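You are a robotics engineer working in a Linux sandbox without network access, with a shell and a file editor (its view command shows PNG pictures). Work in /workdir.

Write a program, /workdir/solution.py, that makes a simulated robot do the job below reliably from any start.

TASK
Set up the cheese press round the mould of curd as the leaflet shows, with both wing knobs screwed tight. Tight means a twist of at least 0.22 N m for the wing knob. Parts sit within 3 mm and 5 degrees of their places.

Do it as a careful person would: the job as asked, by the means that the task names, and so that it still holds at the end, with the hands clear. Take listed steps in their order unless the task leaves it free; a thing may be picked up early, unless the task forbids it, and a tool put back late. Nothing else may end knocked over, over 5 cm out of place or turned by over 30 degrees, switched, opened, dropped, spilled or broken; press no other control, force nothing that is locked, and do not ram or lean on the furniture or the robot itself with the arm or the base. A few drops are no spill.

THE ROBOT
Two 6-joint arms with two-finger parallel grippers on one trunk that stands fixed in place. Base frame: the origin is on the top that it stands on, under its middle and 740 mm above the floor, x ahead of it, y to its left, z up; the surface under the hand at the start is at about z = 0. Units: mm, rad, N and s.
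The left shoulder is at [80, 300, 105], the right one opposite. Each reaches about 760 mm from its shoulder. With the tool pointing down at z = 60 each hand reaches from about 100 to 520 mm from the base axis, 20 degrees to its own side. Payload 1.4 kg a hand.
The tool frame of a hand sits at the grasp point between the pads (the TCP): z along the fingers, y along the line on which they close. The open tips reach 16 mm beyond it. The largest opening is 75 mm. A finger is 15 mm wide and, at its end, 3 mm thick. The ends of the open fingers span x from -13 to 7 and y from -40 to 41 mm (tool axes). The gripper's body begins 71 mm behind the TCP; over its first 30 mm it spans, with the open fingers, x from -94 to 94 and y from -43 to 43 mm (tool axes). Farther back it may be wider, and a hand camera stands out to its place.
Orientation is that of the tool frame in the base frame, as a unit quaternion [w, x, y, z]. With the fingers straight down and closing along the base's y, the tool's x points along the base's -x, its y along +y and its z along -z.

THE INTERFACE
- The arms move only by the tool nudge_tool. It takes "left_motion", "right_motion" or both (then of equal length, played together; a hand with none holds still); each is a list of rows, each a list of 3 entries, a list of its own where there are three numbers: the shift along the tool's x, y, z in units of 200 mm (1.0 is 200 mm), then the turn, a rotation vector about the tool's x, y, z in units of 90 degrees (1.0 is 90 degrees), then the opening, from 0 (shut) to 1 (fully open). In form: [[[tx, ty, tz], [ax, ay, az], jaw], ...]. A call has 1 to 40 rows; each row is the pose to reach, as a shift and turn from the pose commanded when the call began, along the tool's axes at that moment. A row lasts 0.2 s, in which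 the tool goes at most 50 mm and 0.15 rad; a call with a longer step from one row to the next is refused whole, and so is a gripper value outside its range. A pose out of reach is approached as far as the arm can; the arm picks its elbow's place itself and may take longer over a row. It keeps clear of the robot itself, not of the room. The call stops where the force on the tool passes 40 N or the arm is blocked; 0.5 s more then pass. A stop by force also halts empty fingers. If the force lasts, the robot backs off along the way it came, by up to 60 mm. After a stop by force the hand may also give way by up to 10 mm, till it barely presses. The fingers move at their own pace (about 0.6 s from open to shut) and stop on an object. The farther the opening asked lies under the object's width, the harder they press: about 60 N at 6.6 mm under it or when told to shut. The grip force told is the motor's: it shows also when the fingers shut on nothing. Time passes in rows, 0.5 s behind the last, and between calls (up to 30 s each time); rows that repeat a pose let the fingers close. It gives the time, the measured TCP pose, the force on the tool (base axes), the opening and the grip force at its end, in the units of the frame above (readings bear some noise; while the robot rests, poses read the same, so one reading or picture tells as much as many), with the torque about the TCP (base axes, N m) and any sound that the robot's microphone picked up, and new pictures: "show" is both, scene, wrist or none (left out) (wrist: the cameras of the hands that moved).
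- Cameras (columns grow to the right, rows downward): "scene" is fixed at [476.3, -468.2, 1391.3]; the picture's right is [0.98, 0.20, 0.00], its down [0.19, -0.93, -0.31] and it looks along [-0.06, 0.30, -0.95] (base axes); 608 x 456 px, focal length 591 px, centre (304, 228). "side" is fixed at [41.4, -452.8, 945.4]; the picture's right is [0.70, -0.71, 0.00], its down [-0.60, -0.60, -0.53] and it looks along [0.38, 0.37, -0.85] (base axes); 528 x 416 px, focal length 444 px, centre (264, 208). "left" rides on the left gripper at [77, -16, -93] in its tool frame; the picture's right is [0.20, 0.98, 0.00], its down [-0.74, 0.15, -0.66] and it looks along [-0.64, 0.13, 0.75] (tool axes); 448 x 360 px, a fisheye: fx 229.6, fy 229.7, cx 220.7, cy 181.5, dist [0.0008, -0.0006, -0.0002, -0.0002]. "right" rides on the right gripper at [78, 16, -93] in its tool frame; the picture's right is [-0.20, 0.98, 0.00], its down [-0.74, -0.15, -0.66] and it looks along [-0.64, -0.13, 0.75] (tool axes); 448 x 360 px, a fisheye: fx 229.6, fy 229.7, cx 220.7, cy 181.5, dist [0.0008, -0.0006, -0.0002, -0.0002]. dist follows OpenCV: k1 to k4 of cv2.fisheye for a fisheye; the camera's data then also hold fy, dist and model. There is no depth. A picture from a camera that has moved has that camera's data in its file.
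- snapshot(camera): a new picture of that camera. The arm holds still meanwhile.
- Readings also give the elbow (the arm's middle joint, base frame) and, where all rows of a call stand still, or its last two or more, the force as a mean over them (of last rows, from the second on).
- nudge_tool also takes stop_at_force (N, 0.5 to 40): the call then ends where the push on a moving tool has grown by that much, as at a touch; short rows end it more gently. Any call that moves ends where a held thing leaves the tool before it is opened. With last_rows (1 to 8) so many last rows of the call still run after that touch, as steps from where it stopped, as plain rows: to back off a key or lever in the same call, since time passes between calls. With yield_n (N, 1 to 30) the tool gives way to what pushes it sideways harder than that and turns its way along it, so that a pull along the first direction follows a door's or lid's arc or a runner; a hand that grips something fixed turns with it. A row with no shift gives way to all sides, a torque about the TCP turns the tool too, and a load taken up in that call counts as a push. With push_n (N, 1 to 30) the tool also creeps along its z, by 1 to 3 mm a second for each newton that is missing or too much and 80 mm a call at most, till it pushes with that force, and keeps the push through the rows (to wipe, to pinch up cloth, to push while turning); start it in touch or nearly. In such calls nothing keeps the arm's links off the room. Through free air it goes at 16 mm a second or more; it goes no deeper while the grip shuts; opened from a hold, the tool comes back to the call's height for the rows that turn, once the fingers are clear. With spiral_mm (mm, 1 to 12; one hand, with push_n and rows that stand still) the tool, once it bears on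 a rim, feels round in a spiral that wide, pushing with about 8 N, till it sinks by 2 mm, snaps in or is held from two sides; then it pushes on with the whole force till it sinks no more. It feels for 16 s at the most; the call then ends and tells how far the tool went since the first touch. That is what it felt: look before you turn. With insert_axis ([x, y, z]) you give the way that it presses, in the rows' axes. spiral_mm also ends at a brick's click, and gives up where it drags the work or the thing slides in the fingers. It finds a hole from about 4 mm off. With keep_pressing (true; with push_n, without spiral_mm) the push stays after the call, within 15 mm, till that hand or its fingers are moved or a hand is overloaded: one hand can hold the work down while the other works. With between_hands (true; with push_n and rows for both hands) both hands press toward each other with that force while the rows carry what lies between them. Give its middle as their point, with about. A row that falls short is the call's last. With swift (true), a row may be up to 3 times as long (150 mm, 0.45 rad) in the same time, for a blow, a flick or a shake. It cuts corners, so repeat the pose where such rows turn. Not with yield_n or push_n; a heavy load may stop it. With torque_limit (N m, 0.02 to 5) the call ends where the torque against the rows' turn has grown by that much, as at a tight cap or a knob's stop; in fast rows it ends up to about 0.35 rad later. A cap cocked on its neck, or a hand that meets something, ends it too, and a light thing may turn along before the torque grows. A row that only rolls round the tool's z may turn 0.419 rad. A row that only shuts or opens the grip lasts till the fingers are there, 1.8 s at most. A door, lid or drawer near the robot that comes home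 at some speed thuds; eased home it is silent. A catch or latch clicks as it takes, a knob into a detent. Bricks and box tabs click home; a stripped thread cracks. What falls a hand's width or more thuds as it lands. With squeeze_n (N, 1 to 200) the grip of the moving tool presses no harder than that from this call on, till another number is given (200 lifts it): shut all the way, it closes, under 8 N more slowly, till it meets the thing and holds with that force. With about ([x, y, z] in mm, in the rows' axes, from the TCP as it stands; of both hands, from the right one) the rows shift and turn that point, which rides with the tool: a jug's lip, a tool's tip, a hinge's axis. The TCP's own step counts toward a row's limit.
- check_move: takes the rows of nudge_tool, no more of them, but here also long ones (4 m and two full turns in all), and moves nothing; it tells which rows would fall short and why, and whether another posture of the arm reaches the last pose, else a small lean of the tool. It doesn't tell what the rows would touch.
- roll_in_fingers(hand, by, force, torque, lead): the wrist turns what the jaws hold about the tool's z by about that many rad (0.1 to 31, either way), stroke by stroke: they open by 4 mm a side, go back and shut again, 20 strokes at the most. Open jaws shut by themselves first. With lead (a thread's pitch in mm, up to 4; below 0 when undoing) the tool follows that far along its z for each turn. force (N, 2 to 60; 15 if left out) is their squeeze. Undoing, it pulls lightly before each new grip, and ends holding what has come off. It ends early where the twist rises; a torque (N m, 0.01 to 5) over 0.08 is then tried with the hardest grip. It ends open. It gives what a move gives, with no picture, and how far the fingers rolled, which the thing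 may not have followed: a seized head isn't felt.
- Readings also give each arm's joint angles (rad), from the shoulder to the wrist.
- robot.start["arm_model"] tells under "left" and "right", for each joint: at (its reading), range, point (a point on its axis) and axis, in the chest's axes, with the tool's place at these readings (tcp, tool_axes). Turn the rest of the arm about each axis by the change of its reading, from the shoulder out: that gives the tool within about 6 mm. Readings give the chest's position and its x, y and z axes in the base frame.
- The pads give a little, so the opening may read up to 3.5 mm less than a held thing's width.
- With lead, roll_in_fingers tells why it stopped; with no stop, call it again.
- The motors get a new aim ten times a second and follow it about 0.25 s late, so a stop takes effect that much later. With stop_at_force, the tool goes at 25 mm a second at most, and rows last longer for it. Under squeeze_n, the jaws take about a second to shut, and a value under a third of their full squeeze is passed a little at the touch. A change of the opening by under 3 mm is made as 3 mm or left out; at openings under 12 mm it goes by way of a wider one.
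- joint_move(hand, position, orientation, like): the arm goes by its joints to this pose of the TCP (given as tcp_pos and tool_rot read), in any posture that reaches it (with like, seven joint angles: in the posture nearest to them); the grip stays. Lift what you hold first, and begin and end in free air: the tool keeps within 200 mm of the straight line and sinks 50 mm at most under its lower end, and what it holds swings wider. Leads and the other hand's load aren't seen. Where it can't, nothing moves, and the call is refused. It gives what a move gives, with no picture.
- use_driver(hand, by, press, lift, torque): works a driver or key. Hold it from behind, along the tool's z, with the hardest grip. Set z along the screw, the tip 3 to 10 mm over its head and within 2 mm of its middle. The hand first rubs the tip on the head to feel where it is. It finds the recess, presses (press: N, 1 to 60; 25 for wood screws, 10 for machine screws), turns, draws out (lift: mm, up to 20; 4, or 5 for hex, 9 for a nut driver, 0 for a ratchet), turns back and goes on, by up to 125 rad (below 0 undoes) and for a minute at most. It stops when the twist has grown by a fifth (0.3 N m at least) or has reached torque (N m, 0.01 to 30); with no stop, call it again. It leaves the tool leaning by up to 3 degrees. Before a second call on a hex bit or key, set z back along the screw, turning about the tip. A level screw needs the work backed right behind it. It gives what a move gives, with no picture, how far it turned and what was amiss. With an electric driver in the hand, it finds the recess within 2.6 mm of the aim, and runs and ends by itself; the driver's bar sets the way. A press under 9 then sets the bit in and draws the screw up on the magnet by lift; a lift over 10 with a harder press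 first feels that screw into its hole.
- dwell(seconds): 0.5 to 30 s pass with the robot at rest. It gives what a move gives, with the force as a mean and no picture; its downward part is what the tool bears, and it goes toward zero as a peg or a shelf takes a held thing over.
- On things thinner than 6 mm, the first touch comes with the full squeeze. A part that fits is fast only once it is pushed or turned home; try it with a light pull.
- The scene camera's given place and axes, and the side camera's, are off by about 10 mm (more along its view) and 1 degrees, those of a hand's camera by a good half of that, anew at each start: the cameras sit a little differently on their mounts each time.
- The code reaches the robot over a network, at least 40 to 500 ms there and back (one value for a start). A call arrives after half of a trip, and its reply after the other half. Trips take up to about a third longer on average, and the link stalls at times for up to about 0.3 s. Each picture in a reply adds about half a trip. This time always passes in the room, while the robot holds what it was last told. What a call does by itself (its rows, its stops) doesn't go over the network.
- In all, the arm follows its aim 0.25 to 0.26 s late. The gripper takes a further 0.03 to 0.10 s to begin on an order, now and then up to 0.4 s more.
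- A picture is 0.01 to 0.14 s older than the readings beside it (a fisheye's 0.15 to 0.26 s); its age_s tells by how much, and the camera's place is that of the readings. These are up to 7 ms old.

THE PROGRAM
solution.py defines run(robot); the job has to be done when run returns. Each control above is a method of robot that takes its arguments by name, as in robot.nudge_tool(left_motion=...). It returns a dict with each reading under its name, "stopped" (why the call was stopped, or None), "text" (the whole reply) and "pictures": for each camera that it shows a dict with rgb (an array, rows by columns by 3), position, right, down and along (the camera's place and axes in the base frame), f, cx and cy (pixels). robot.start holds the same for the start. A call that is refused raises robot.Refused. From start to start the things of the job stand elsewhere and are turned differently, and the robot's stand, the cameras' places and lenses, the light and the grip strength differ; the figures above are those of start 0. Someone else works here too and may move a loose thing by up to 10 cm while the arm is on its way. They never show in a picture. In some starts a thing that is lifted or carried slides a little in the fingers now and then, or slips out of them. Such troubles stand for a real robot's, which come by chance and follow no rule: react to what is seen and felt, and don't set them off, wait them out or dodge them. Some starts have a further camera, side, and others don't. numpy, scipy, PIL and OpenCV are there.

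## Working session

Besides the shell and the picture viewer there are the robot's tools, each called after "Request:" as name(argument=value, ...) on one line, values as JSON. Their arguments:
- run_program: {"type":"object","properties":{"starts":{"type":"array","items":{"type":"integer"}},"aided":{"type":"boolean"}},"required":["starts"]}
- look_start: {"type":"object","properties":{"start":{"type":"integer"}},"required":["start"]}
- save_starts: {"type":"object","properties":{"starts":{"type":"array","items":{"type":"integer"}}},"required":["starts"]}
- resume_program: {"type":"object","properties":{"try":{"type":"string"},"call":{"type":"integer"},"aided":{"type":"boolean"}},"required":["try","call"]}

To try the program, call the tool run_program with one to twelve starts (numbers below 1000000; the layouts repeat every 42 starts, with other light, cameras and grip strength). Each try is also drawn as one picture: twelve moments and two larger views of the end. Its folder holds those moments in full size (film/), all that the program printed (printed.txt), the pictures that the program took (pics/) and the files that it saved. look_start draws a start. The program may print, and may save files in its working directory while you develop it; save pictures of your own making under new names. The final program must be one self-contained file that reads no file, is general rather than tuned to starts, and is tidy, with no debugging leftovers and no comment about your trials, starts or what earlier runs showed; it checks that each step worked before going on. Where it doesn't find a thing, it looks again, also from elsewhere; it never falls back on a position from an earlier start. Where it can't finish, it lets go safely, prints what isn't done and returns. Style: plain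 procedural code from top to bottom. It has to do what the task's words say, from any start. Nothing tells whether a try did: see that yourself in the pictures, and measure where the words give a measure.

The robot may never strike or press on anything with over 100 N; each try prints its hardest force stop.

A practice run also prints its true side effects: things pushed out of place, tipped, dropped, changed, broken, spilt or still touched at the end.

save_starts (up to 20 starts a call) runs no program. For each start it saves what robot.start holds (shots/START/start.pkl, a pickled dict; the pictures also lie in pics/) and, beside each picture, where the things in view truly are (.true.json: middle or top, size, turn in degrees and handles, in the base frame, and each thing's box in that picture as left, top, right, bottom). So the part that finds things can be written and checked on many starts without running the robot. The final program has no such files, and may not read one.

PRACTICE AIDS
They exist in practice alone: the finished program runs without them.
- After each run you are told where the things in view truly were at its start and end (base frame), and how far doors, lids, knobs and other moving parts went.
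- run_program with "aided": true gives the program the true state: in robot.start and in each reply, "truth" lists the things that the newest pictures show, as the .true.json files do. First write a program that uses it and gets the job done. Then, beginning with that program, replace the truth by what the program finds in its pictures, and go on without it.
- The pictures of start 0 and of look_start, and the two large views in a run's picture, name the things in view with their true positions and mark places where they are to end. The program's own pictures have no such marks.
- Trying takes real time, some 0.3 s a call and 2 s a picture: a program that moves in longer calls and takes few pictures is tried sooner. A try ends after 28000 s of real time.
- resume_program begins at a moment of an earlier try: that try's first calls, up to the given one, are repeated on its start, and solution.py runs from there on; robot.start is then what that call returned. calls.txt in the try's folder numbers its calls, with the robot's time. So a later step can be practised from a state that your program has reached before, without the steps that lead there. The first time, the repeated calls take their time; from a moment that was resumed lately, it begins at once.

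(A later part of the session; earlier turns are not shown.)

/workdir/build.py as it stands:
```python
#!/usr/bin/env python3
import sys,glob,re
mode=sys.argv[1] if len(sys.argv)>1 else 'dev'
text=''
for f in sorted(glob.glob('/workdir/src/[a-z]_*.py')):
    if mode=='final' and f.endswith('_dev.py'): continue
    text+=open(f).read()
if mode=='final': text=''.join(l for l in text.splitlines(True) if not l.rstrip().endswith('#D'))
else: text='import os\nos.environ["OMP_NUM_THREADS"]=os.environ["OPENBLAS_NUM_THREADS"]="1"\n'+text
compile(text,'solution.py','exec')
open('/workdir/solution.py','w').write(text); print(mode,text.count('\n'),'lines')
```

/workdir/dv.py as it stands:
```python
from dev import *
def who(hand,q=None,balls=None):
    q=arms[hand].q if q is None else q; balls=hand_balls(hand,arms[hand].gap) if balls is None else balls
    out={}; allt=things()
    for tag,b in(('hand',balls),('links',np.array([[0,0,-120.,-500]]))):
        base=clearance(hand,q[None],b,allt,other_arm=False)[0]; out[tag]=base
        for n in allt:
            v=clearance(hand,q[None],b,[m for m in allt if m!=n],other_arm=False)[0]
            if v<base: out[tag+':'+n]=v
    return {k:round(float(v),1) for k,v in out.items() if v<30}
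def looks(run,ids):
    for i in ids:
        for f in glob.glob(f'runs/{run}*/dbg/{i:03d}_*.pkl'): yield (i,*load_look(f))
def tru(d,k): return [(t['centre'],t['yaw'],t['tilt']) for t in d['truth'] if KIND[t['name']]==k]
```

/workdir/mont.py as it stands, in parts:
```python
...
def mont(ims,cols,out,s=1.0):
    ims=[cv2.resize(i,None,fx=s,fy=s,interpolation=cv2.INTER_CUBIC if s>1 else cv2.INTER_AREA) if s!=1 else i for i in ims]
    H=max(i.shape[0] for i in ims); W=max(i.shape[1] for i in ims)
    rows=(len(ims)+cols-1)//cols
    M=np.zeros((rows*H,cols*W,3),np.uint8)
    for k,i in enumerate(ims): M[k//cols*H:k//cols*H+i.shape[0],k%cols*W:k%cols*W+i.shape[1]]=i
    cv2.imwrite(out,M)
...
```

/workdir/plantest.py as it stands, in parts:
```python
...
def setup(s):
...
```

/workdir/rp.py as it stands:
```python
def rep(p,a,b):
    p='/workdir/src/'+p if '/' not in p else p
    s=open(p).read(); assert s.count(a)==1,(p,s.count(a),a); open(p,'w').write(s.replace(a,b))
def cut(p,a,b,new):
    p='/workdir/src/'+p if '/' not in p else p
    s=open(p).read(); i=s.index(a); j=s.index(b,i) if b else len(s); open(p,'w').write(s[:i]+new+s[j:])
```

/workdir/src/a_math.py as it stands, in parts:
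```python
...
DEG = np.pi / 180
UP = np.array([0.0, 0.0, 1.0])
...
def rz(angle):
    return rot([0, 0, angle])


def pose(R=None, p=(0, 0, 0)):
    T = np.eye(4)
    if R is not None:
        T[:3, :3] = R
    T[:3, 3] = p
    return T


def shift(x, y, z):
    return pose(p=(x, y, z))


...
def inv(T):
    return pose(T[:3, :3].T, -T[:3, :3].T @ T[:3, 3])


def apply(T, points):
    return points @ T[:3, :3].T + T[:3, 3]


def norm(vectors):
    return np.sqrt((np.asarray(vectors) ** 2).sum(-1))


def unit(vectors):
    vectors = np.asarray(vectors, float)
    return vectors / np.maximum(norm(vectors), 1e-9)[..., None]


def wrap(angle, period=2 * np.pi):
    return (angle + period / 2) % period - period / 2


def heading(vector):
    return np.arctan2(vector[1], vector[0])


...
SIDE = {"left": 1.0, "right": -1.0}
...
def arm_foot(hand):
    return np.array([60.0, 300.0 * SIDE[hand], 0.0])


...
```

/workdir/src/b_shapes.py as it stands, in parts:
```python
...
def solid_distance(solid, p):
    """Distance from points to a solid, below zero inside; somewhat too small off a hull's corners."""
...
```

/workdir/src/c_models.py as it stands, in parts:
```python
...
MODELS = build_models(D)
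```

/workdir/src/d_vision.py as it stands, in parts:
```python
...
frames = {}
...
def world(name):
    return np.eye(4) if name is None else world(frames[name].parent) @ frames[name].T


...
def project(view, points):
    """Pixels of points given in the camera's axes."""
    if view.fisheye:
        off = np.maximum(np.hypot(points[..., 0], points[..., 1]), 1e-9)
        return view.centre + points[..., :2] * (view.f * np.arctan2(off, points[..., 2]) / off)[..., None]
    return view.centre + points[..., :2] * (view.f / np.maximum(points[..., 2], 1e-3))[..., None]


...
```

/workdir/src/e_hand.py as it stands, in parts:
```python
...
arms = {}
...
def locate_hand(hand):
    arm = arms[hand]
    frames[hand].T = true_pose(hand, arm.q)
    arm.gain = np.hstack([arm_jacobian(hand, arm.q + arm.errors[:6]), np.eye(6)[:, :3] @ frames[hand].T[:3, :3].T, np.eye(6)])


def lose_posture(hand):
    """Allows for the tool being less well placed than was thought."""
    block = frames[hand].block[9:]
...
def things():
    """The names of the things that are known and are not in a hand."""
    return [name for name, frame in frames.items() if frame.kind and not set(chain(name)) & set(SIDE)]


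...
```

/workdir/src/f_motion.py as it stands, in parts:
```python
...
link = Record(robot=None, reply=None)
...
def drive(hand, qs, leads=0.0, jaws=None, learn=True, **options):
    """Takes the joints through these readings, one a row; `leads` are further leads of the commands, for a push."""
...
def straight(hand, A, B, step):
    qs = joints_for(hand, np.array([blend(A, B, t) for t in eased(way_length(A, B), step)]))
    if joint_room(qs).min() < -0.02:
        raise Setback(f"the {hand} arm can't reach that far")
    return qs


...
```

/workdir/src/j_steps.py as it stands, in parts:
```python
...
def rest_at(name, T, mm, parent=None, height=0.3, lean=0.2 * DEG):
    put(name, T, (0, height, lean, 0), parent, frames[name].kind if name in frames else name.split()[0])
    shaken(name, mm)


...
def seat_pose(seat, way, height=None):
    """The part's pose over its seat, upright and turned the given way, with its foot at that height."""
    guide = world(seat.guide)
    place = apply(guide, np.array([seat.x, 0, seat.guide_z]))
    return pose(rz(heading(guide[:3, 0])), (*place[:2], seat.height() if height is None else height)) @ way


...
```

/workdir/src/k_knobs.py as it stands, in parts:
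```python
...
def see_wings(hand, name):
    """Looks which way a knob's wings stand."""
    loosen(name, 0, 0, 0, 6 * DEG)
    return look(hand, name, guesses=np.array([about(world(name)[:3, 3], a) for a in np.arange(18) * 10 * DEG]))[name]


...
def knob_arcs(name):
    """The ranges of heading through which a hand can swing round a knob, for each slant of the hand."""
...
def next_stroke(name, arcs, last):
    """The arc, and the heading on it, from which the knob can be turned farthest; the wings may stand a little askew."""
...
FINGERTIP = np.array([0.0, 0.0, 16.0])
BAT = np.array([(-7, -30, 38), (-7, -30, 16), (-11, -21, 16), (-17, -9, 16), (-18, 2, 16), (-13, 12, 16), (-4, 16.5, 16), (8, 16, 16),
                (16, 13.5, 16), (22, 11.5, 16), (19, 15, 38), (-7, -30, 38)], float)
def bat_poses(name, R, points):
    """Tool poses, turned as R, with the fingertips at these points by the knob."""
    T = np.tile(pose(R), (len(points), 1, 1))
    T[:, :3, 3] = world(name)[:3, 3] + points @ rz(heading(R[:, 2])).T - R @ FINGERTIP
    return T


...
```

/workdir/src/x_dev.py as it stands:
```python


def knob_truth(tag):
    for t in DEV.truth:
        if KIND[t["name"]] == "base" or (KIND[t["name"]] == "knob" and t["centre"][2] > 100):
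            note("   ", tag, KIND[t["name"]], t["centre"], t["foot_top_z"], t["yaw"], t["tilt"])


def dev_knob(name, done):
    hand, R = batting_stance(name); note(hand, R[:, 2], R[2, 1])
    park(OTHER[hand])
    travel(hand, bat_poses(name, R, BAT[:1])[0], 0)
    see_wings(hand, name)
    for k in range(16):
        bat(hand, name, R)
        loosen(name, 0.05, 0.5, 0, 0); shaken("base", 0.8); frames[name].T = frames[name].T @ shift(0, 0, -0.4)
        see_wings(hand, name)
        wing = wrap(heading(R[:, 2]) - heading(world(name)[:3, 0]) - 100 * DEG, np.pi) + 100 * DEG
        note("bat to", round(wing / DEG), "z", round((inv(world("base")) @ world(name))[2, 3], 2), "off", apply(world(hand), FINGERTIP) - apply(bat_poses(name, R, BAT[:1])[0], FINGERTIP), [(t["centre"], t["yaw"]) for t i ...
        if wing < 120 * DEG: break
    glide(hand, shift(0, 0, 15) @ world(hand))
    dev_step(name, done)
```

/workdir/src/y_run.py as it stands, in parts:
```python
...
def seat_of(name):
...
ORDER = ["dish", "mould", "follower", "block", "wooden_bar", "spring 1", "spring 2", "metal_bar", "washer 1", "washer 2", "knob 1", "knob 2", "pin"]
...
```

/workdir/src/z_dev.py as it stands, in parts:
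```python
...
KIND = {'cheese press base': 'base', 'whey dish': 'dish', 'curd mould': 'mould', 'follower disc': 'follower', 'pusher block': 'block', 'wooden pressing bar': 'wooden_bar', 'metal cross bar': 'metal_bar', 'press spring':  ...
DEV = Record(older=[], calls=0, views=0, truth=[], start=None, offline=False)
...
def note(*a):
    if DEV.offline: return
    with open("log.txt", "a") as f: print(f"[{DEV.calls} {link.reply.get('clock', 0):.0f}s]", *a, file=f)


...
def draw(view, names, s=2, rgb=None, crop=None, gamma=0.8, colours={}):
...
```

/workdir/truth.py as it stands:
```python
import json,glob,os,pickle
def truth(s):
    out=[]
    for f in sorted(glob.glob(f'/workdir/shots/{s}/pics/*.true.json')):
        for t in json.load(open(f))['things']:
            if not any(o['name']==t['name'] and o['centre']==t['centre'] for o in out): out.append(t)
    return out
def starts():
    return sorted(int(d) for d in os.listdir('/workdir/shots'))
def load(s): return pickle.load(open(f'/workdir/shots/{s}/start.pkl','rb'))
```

Request:
resume_program(try="027_start4", call=636, aided=true)

```text
start 4: the program ran to its end; ended at 1008 s after 6 calls; force stops 0; side effects: none; picture: runs/033_start4/film.png
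truly, at the start (base frame, mm): cheese press base middle [549.0, 174.0, 112.0], turned 176.0 degrees; whey dish middle [269.0, 391.0, 11.0], turned -16.0 degrees; curd mould middle [108.0, -139.0, 36.0], turned 45.0 degrees; follower disc middle [377.0, -104.0, 23.0], turned 28.0 degrees; pusher block middle [441.0, 33.0, 13.0], turned 0.0 degrees; wooden pressing bar middle [248.0, 87.0, 24.0], turned -83.0 degrees; gauge pin middle [456.0, 354.0, 53.0], turned -90.0 degrees; press spring middle [395.0, 363.0, 29.0], turned -23.0 degrees; press spring middle [520.0, 436.0, 19.0], turned 107.0 degrees; metal cross bar middle [313.0, 94.0, 19.0], turned -83.0 degrees; nylon washer middle [399.0, 503.0, 23.0], turned -90.0 degrees; nylon washer middle [399.0, 453.0, 23.0], turned -90.0 degrees; wing knob middle [127.0, 30.0, 10.0], turned 57.0 degrees; wing knob middle [403.0, -303.0, 10.0], turned 147.0 degrees; leaflet middle [638.0, -222.0, 133.0], turned -84.0 degrees; peg board middle [427.0, 429.0, 18.0], turned -90.0 degrees
truly, at the end (base frame, mm): cheese press base middle [546.0, 170.0, 112.0], turned 174.0 degrees; whey dish middle [546.0, 162.0, 41.0], turned -7.0 degrees; curd mould middle [547.0, 170.0, 70.0], turned 98.0 degrees; follower disc middle [547.0, 171.0, 101.0], turned -7.0 degrees; pusher block middle [547.0, 171.0, 128.0], turned 38.0 degrees; wooden pressing bar middle [547.0, 170.0, 150.0], turned -6.0 degrees; gauge pin middle [456.0, 354.0, 53.0], turned -90.0 degrees; press spring middle [453.0, 180.0, 179.0], turned -47.0 degrees; press spring middle [642.0, 160.0, 179.0], turned 84.0 degrees; metal cross bar middle [547.0, 170.0, 203.0], turned -6.0 degrees; nylon washer middle [641.0, 160.0, 210.0], turned -147.0 degrees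; wing knob middle [452.0, 180.0, 225.0], turned 29.0 degrees; wing knob middle [641.0, 160.0, 232.0], turned 147.0 degrees; leaflet middle [638.0, -222.0, 133.0], turned -84.0 degrees; bar rest middle [280.0, 90.0, 7.0], turned -83.0 degrees; peg board middle [428.0, 429.0, 18.0], turned -90.0 degrees
resumed /workdir/runs/027_start4/ck/636.pkl 0.0094143037790465
```

```bash
cd /workdir; cat > lg <<'EOF'
#!/bin/bash
# lg RUN [from-pattern] : compact log
sed -n "/${2:-.}/,\$p" runs/$1/log.txt | cut -d' ' -f1,3- | tr -s ' ' | sed 's/\.0\b//g' | cut -c1-${W:-170}
EOF
chmod +x lg; ./lg 033_start4 | grep -v look
```

```text
[636 ===== knob 2 checkpoint 636
[636 left [ 0.94 0.02 -0.34] -0.4698463103929541
[641 bat to 34 z 222.21 off [-1.01 0.1 0.44] [([546, 170, 112], 174), ([452, 180, 225], 29), ([641, 160, 232], 147)]
[642 ===== knob 2 checkpoint 642
```

```bash
cd /workdir; W=110 ./lg 027_start4 "pulled" | grep -v "look\|base \[\|\[452" | head -50
```

```text
[626 pulled [-0.67 -1.45 11.68]
[627 pull knob [639, 159, 246] [234, 259] 145 3
[629 turn -9.284918196379943
[630 pulled [ 0.29 -1.34 2.76]
[631 pull knob [640, 160, 232] [220, 244] 136 0
[636 free knob [640, 160, 232] [220, 244] 136 0
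[636 ===== knob 2 checkpoint 636
[636 left [[-0.02 0.56 0.82]
 0.58 0.68 -0.45]
 0.47 -0.34]]
[641 b knob [640, 160, 232] [220, 244] 94 0
[641 bat 0 from 17 to 57 z 221.66 gap 7.81
[643 b knob [640, 160, 232] [220, 244] 11 0
[643 bat 1 from 57 to 140 z 221.45 gap 7.71
[645 b knob [640, 160, 232] [220, 244] 4 0
[645 bat 0 from -40 to 61 z 221.24 gap 7.46
[647 b knob [640, 160, 232] [220, 244] 0 0
[647 bat 1 from 61 to 151 z 221.16 gap 7.38
[649 b knob [640, 160, 231] [219, 243] -68 0
[649 bat 0 from -29 to 41 z 221 gap 7.2
[651 b knob [640, 160, 231] [219, 243] -89 0
[651 bat 1 from 41 to 150 z 220.63 gap 6.9
[653 b knob [640, 160, 231] [219, 243] -91 0
[653 bat 0 from -30 to 62 z 220.72 gap 7
[655 b knob [640, 160, 231] [219, 243] -168 0
[655 bat 1 from 62 to 140 z 220.66 gap 6.93
[657 b knob [640, 160, 231] [219, 243] -176 0
[657 bat 0 from -40 to 62 z 220.55 gap 6.82
[659 b knob [640, 160, 231] [219, 243] -178 0
[659 bat 1 from 62 to 149 z 220.69 gap 7.01
[661 b knob [640, 160, 231] [219, 243] 132 0
[661 bat 0 from -31 to 35 z 220.52 gap 6.82
[663 b knob [640, 160, 231] [219, 243] 90 0
[663 bat 0 from 35 to 62 z 220.46 gap 6.76
[665 b knob [640, 160, 230] [218, 242] 11 0
[665 bat 1 from 62 to 141 z 220.21 gap 6.52
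[667 b knob [640, 160, 230] [218, 242] 5 0
[667 bat 0 from -39 to 63 z 220.08 gap 6.38
[669 b knob [640, 160, 230] [218, 242] 1 0
[669 bat 1 from 63 to 150 z 220.07 gap 6.38
[671 b knob [640, 160, 230] [218, 242] -48 0
[671 bat 0 from -30 to 33 z 219.73 gap 6.02
[673 b knob [640, 160, 230] [218, 242] -93 0
[673 bat 0 from 33 to 65 z 219.76 gap 6.06
[675 b knob [640, 160, 230] [218, 242] -169 0
[675 bat 1 from 65 to 142 z 219.48 gap 5.77
[677 b knob [640, 160, 230] [218, 242] -176 0
[677 bat 0 from -38 to 63 z 219.29 gap 5.57
[679 b knob [640, 160, 230] [218, 242] -179 0
[679 bat 1 from 63 to 151 z 219.32 gap 5.6
```

```bash
cd /workdir; python3 - <<'EOF'
from rp import *
rep('x_dev.py','''    for k in range(16):''','''    arm = arms[hand]
    for T, p in list(zip(bat_poses(name, R, BAT), BAT))[:9]:
        drive(hand, straight(hand, world(hand), T, 6), learn=False)
        if p[1] > -15: see_wings(hand, name)
        note(p, rz(heading(R[:, 2])).T @ (apply(world(hand), FINGERTIP) - apply(T, FINGERTIP)), link.reply[hand + "_contact_force"], [(t["centre"], t["yaw"], t["tilt"]) for t in DEV.truth if KIND[t["name"]] in ("knob", "base")])
    return
    for k in range(16):''')
EOF
./build.py dev
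```

```text
dev 1985 lines
```

Request:
resume_program(try="027_start4", call=636, aided=true)

```text
start 4: the program ran to its end; ended at 1018 s after 18 calls; force stops 0; side effects: cp knob is still touched; picture: runs/034_start4/film.png
truly, at the start (base frame, mm): cheese press base middle [549.0, 174.0, 112.0], turned 176.0 degrees; whey dish middle [269.0, 391.0, 11.0], turned -16.0 degrees; curd mould middle [108.0, -139.0, 36.0], turned 45.0 degrees; follower disc middle [377.0, -104.0, 23.0], turned 28.0 degrees; pusher block middle [441.0, 33.0, 13.0], turned 0.0 degrees; wooden pressing bar middle [248.0, 87.0, 24.0], turned -83.0 degrees; gauge pin middle [456.0, 354.0, 53.0], turned -90.0 degrees; press spring middle [395.0, 363.0, 29.0], turned -23.0 degrees; press spring middle [520.0, 436.0, 19.0], turned 107.0 degrees; metal cross bar middle [313.0, 94.0, 19.0], turned -83.0 degrees; nylon washer middle [399.0, 503.0, 23.0], turned -90.0 degrees; nylon washer middle [399.0, 453.0, 23.0], turned -90.0 degrees; wing knob middle [127.0, 30.0, 10.0], turned 57.0 degrees; wing knob middle [403.0, -303.0, 10.0], turned 147.0 degrees; leaflet middle [638.0, -222.0, 133.0], turned -84.0 degrees; peg board middle [427.0, 429.0, 18.0], turned -90.0 degrees
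truly, at the end (base frame, mm): cheese press base middle [548.0, 171.0, 114.0], turned 174.0 degrees; whey dish middle [546.0, 163.0, 42.0], turned -7.0 degrees; curd mould middle [547.0, 171.0, 72.0], turned 97.0 degrees; follower disc middle [547.0, 171.0, 103.0], turned -7.0 degrees; pusher block middle [548.0, 171.0, 130.0], turned 38.0 degrees; wooden pressing bar middle [549.0, 171.0, 152.0], turned -6.0 degrees; gauge pin middle [456.0, 354.0, 53.0], turned -90.0 degrees; press spring middle [455.0, 181.0, 183.0], turned -47.0 degrees; press spring middle [643.0, 160.0, 179.0], turned 83.0 degrees; metal cross bar middle [549.0, 171.0, 205.0], turned -6.0 degrees; nylon washer middle [645.0, 160.0, 211.0], turned -148.0 degrees; wing knob middle [456.0, 181.0, 229.0], turned 29.0 degrees; wing knob middle [645.0, 160.0, 232.0], turned 136.0 degrees; leaflet middle [638.0, -222.0, 133.0], turned -84.0 degrees; peg board middle [428.0, 429.0, 18.0], turned -90.0 degrees; bar rest middle [280.0, 90.0, 7.0], turned -83.0 degrees
resumed /workdir/runs/027_start4/ck/636.pkl 0.0094143037790465
```

```bash
cd /workdir; ./lg 034_start4 | grep -v look; python3 - <<'EOF'
from dv import *
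ims=[]
for i,v,d in looks('034_start4',range(161,167)):
    c=project(v,apply(inv(world(v.camera)),world('knob 2')[:3,3]+12*UP))
    ims.append(draw(v,[],3.5,v.picture['rgb'],crop=(c,55),gamma=0.45))
mont(ims,3,'v/a.png')
EOF
```

```text
[636 ===== knob 2 checkpoint 636
[636 left [ 0.94 0.02 -0.34] -0.4698463103929541
[640 [ -7. -30. 38.] [-0.08 0.17 1.87] [-2.7, 1.2, -2.4] [([546, 171, 112], 174, 0), ([452, 182, 225], 29, 0), ([640, 160, 232], 136, 0)]
[641 [ -7. -30. 16.] [ 0.41 -0.67 1.34] [2.7, -1.3, 0.3] [([546, 171, 112], 174, 0), ([452, 182, 225], 29, 0), ([640, 160, 232], 136, 0)]
[642 [-11. -21. 16.] [ 0.74 -0.16 -0.04] [3.2, -1.7, 1.1] [([546, 171, 112], 174, 0), ([452, 182, 225], 29, 0), ([640, 160, 232], 136, 0)]
[644 [-17. -9. 16.] [ 1.04 -0.21 0.96] [2.5, -1.6, 1.1] [([546, 171, 112], 174, 0), ([452, 182, 225], 29, 0), ([640, 160, 232], 136, 0)]
[646 [-18. 2. 16.] [ 0.79 -0.01 1.44] [2.1, -0.4, 0.2] [([546, 171, 112], 174, 0), ([452, 182, 225], 29, 0), ([640, 160, 232], 136, 0)]
[648 [-13. 12. 16.] [-3.75 -9.66 -2.2 ] [-3.9, -0.5, -1.8] [([546, 171, 112], 174, 0), ([452, 182, 225], 29, 0), ([640, 160, 232], 136, 0)]
[650 [-4. 16.5 16. ] [ -7.18 -19.5 0.45] [-5.8, -2.3, -1.7] [([546, 171, 112], 174, 0), ([452, 182, 225], 29, 0), ([640, 160, 232], 136, 0)]
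[652 [ 8. 16. 16.] [-16.19 -20.24 0.82] [-12.8, -2.5, 1.2] [([546, 171, 112], 174, 0), ([452, 182, 225], 29, 0), ([640, 160, 232], 136, 0)]
[654 [16. 13.5 16. ] [-21.34 -18.54 0.46] [-13, -1.3, 1.1] [([548, 171, 114], 174, 1), ([456, 181, 229], 29, 1), ([645, 160, 232], 136, 1)]
```

View /workdir/v/a.png

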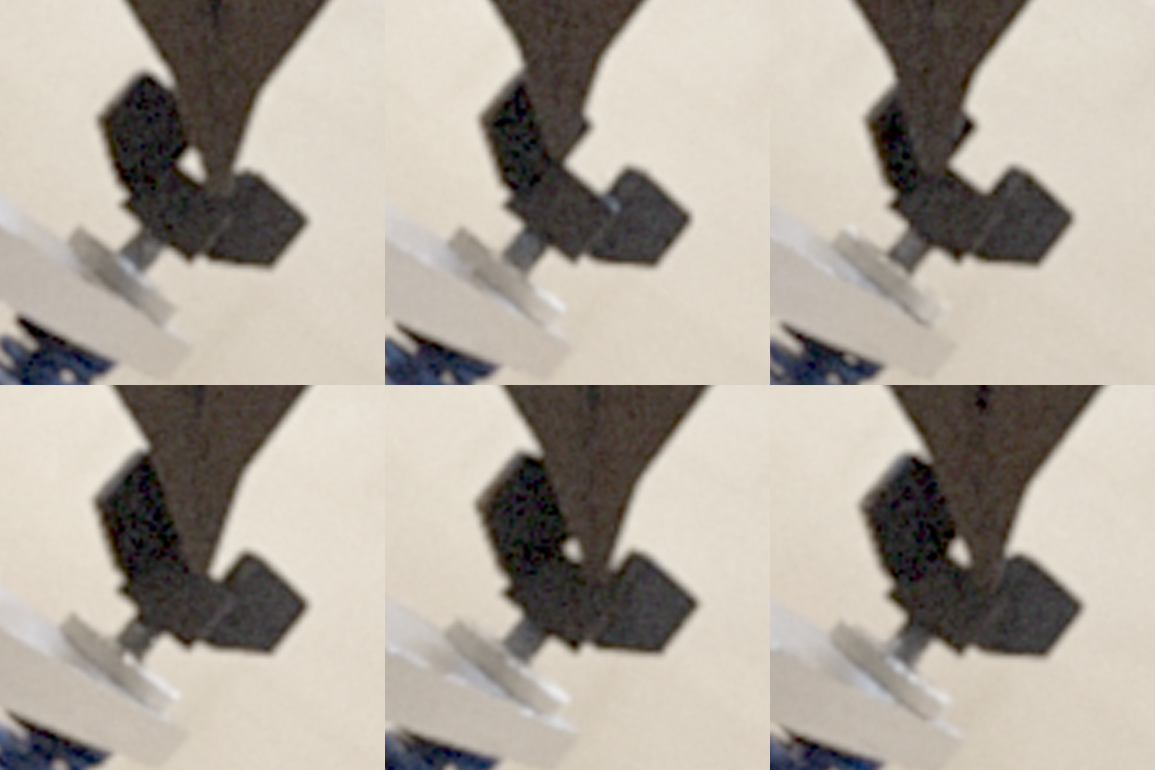

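```bash
cd /workdir; cat > t9.py <<'EOF'
from plantest import *
def cover(k):
    arcs=knob_arcs(k); T0=frames[k].T; L=[]
    for a in range(0,90,5):
        frames[k].T=T0@pose(rz(a*DEG))
        try: arc,yaw=next_stroke(k,arcs,None); L.append(min(yaw-arc.low,95*DEG)/DEG)
        except Setback: L.append(0)
    frames[k].T=T0
    return f"{min(L):.0f}/{max([(a.high-a.low)/DEG for a in arcs],default=0):.0f}"
if __name__=='__main__':
  for s in map(int,sys.argv[1:]):
    setup(s); B=world('base'); foot=min((arm_foot(h) for h in SIDE),key=lambda f:norm(f-B[:3,3])); way=unit((foot-B[:3,3])*[1,1,0]); skew=wrap(heading(B[:3,0])-heading(way),np.pi)
    out=[f"{s} r{norm(foot-B[:3,3]):.0f} skew{skew/DEG:.0f}"]; start={n:world(n) for n in things() if n!='base'}
    for drag,turn in((0,0),(40,0),(0,24),(40,24),(40,-24)):
        T=shift(*way*drag)@B@pose(rz(np.sign(skew)*turn*DEG)); rest_at('base',T,1)
        pts=apply(T,np.array([(x,y,12.) for x in np.linspace(-125,125,26) for y in np.linspace(-75,75,16)]))
        gaps={n:min(solid_distance(so,apply(inv(W),pts)).min() for so in MODELS[frames[n].kind].solids) for n,W in start.items()}; n=min(gaps,key=gaps.get)
        for name in ORDER[:12]:
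            rest_at(name,seat_pose(seat_of(name),np.eye(4),213 if name.startswith('knob') else None),1)
        far=max(('knob 1','knob 2'),key=lambda k:norm(world(k)[:3,3]-foot))
        out.append(f"{cover(far)}"+(f"({n[:5]} {gaps[n]:.0f})" if gaps[n]<12 else ''))
    print(' | '.join(out),flush=True)
EOF
export OMP_NUM_THREADS=1; (python3 t9.py 0 2 3 4 6 8 12 13 16 17 > p1.txt 2>&1 & python3 t9.py 27 28 30 33 34 35 36 37 38 40 > p2.txt 2>&1; wait); cat p1.txt p2.txt
```

```text
0 r541 skew14 | 0/36 | 7/44 | 8/60 | 8/68 | 28/80(board 2)
2 r548 skew-20 | 10/60 | 17/68 | 9/64 | 12/72 | 29/100
3 r525 skew-22 | 10/60 | 16/68 | 7/72 | 12/76 | 33/92
4 r505 skew10 | 0/40 | 0/48 | 0/64(block 4) | 8/68 | 19/68
6 r473 skew22 | 0/56 | 0/56 | 8/76 | 12/80(board 5) | 21/68(board 2)
8 r492 skew29 | 0/60 | 8/64(rest 9) | 10/84 | 13/84(rest -0) | 28/80(metal 3)
12 r436 skew11 | 0/48 | 8/52(metal 7) | 8/68 | 7/72(board 3) | 37/80(rest -2)
13 r495 skew34 | 0/64 | 7/68 | 15/88 | 23/88(board 11) | 7/48
16 r503 skew24 | 0/56 | 0/60 | 11/76 | 9/80 | 8/56
17 r482 skew23 | 10/52 | 18/64(rest 5) | 10/80 | 13/80(metal 2) | 37/92(sprin -2)
27 r475 skew29 | 0/64 | 0/64 | 19/84 | 18/88 | 7/56
28 r435 skew16 | 0/52 | 8/56(rest -2) | 12/72(rest 6) | 11/76(rest -2) | 33/76(rest -2)
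30 r541 skew-44 | 11/68 | 18/72(metal 2) | 24/92 | 28/96(rest -2) | 19/76(rest -2)
33 r459 skew-9 | 0/48 | 0/48 | 11/68 | 11/68 | 22/68
34 r574 skew13 | 0/20 | 0/36(board 9) | 0/52 | 0/60 | 12/60(board -2)
35 r488 skew-0 | 0/48 | 11/56 | 17/72 | 38/84 | 0/60
36 r480 skew53 | 15/84 | 19/88(rest -2) | 41/108(board 4) | 40/108(pin -2) | 23/64(metal 2)
37 r545 skew-8 | 15/76 | 23/84(metal 9) | 10/52 | 12/60 | 45/108(rest 3)
38 r535 skew11 | 0/36 | 10/60 | 0/56 | 0/64 | 29/88(board 2)
40 r466 skew-24 | 12/60 | 14/64(rest 2) | 10/80 | 15/84(rest 1) | 39/96(rest 0)
```

```bash
cd /workdir && ls && wc -l src/*.py
```

```text
D.json
__pycache__
build.py
dev.py
dv.py
fit1.pkl
fit1.py
fit1b.pkl
fit2.py
fit3.py
fit4.pkl
fit4.py
fit5.pkl
fit5.py
fr.py
fr2.py
hand.npy
kin0.py
lg
mont.py
p1.txt
p2.txt
pics
plantest.py
resume.txt
rp.py
runs
setd.py
shots
show.py
solution.py
src
start0
t1.py
t10.py
t11.py
t12.py
t13.py
t2.py
t3.py
t4.pkl
t4.py
t5.py
t6.py
t7.py
t8.py
t9.py
truth.py
up.py
v
   166 src/a_math.py
   100 src/b_shapes.py
    49 src/c_models.py
   308 src/d_vision.py
    68 src/dev0.py
    19 src/e1.py
    43 src/e2.py
    29 src/e3.py
    34 src/e4.py
    27 src/e5.py
    27 src/e6.py
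    22 src/e7.py
    19 src/e8.py
    19 src/e9.py
   182 src/e_hand.py
   214 src/f_motion.py
    13 src/g_rest.py
   162 src/h_look.py
   155 src/i_grasp.py
   256 src/j_steps.py
    84 src/k.py
   161 src/k_knobs.py
    28 src/x_dev.py
    54 src/y_run.py
   135 src/z_dev.py
  2374 total
```

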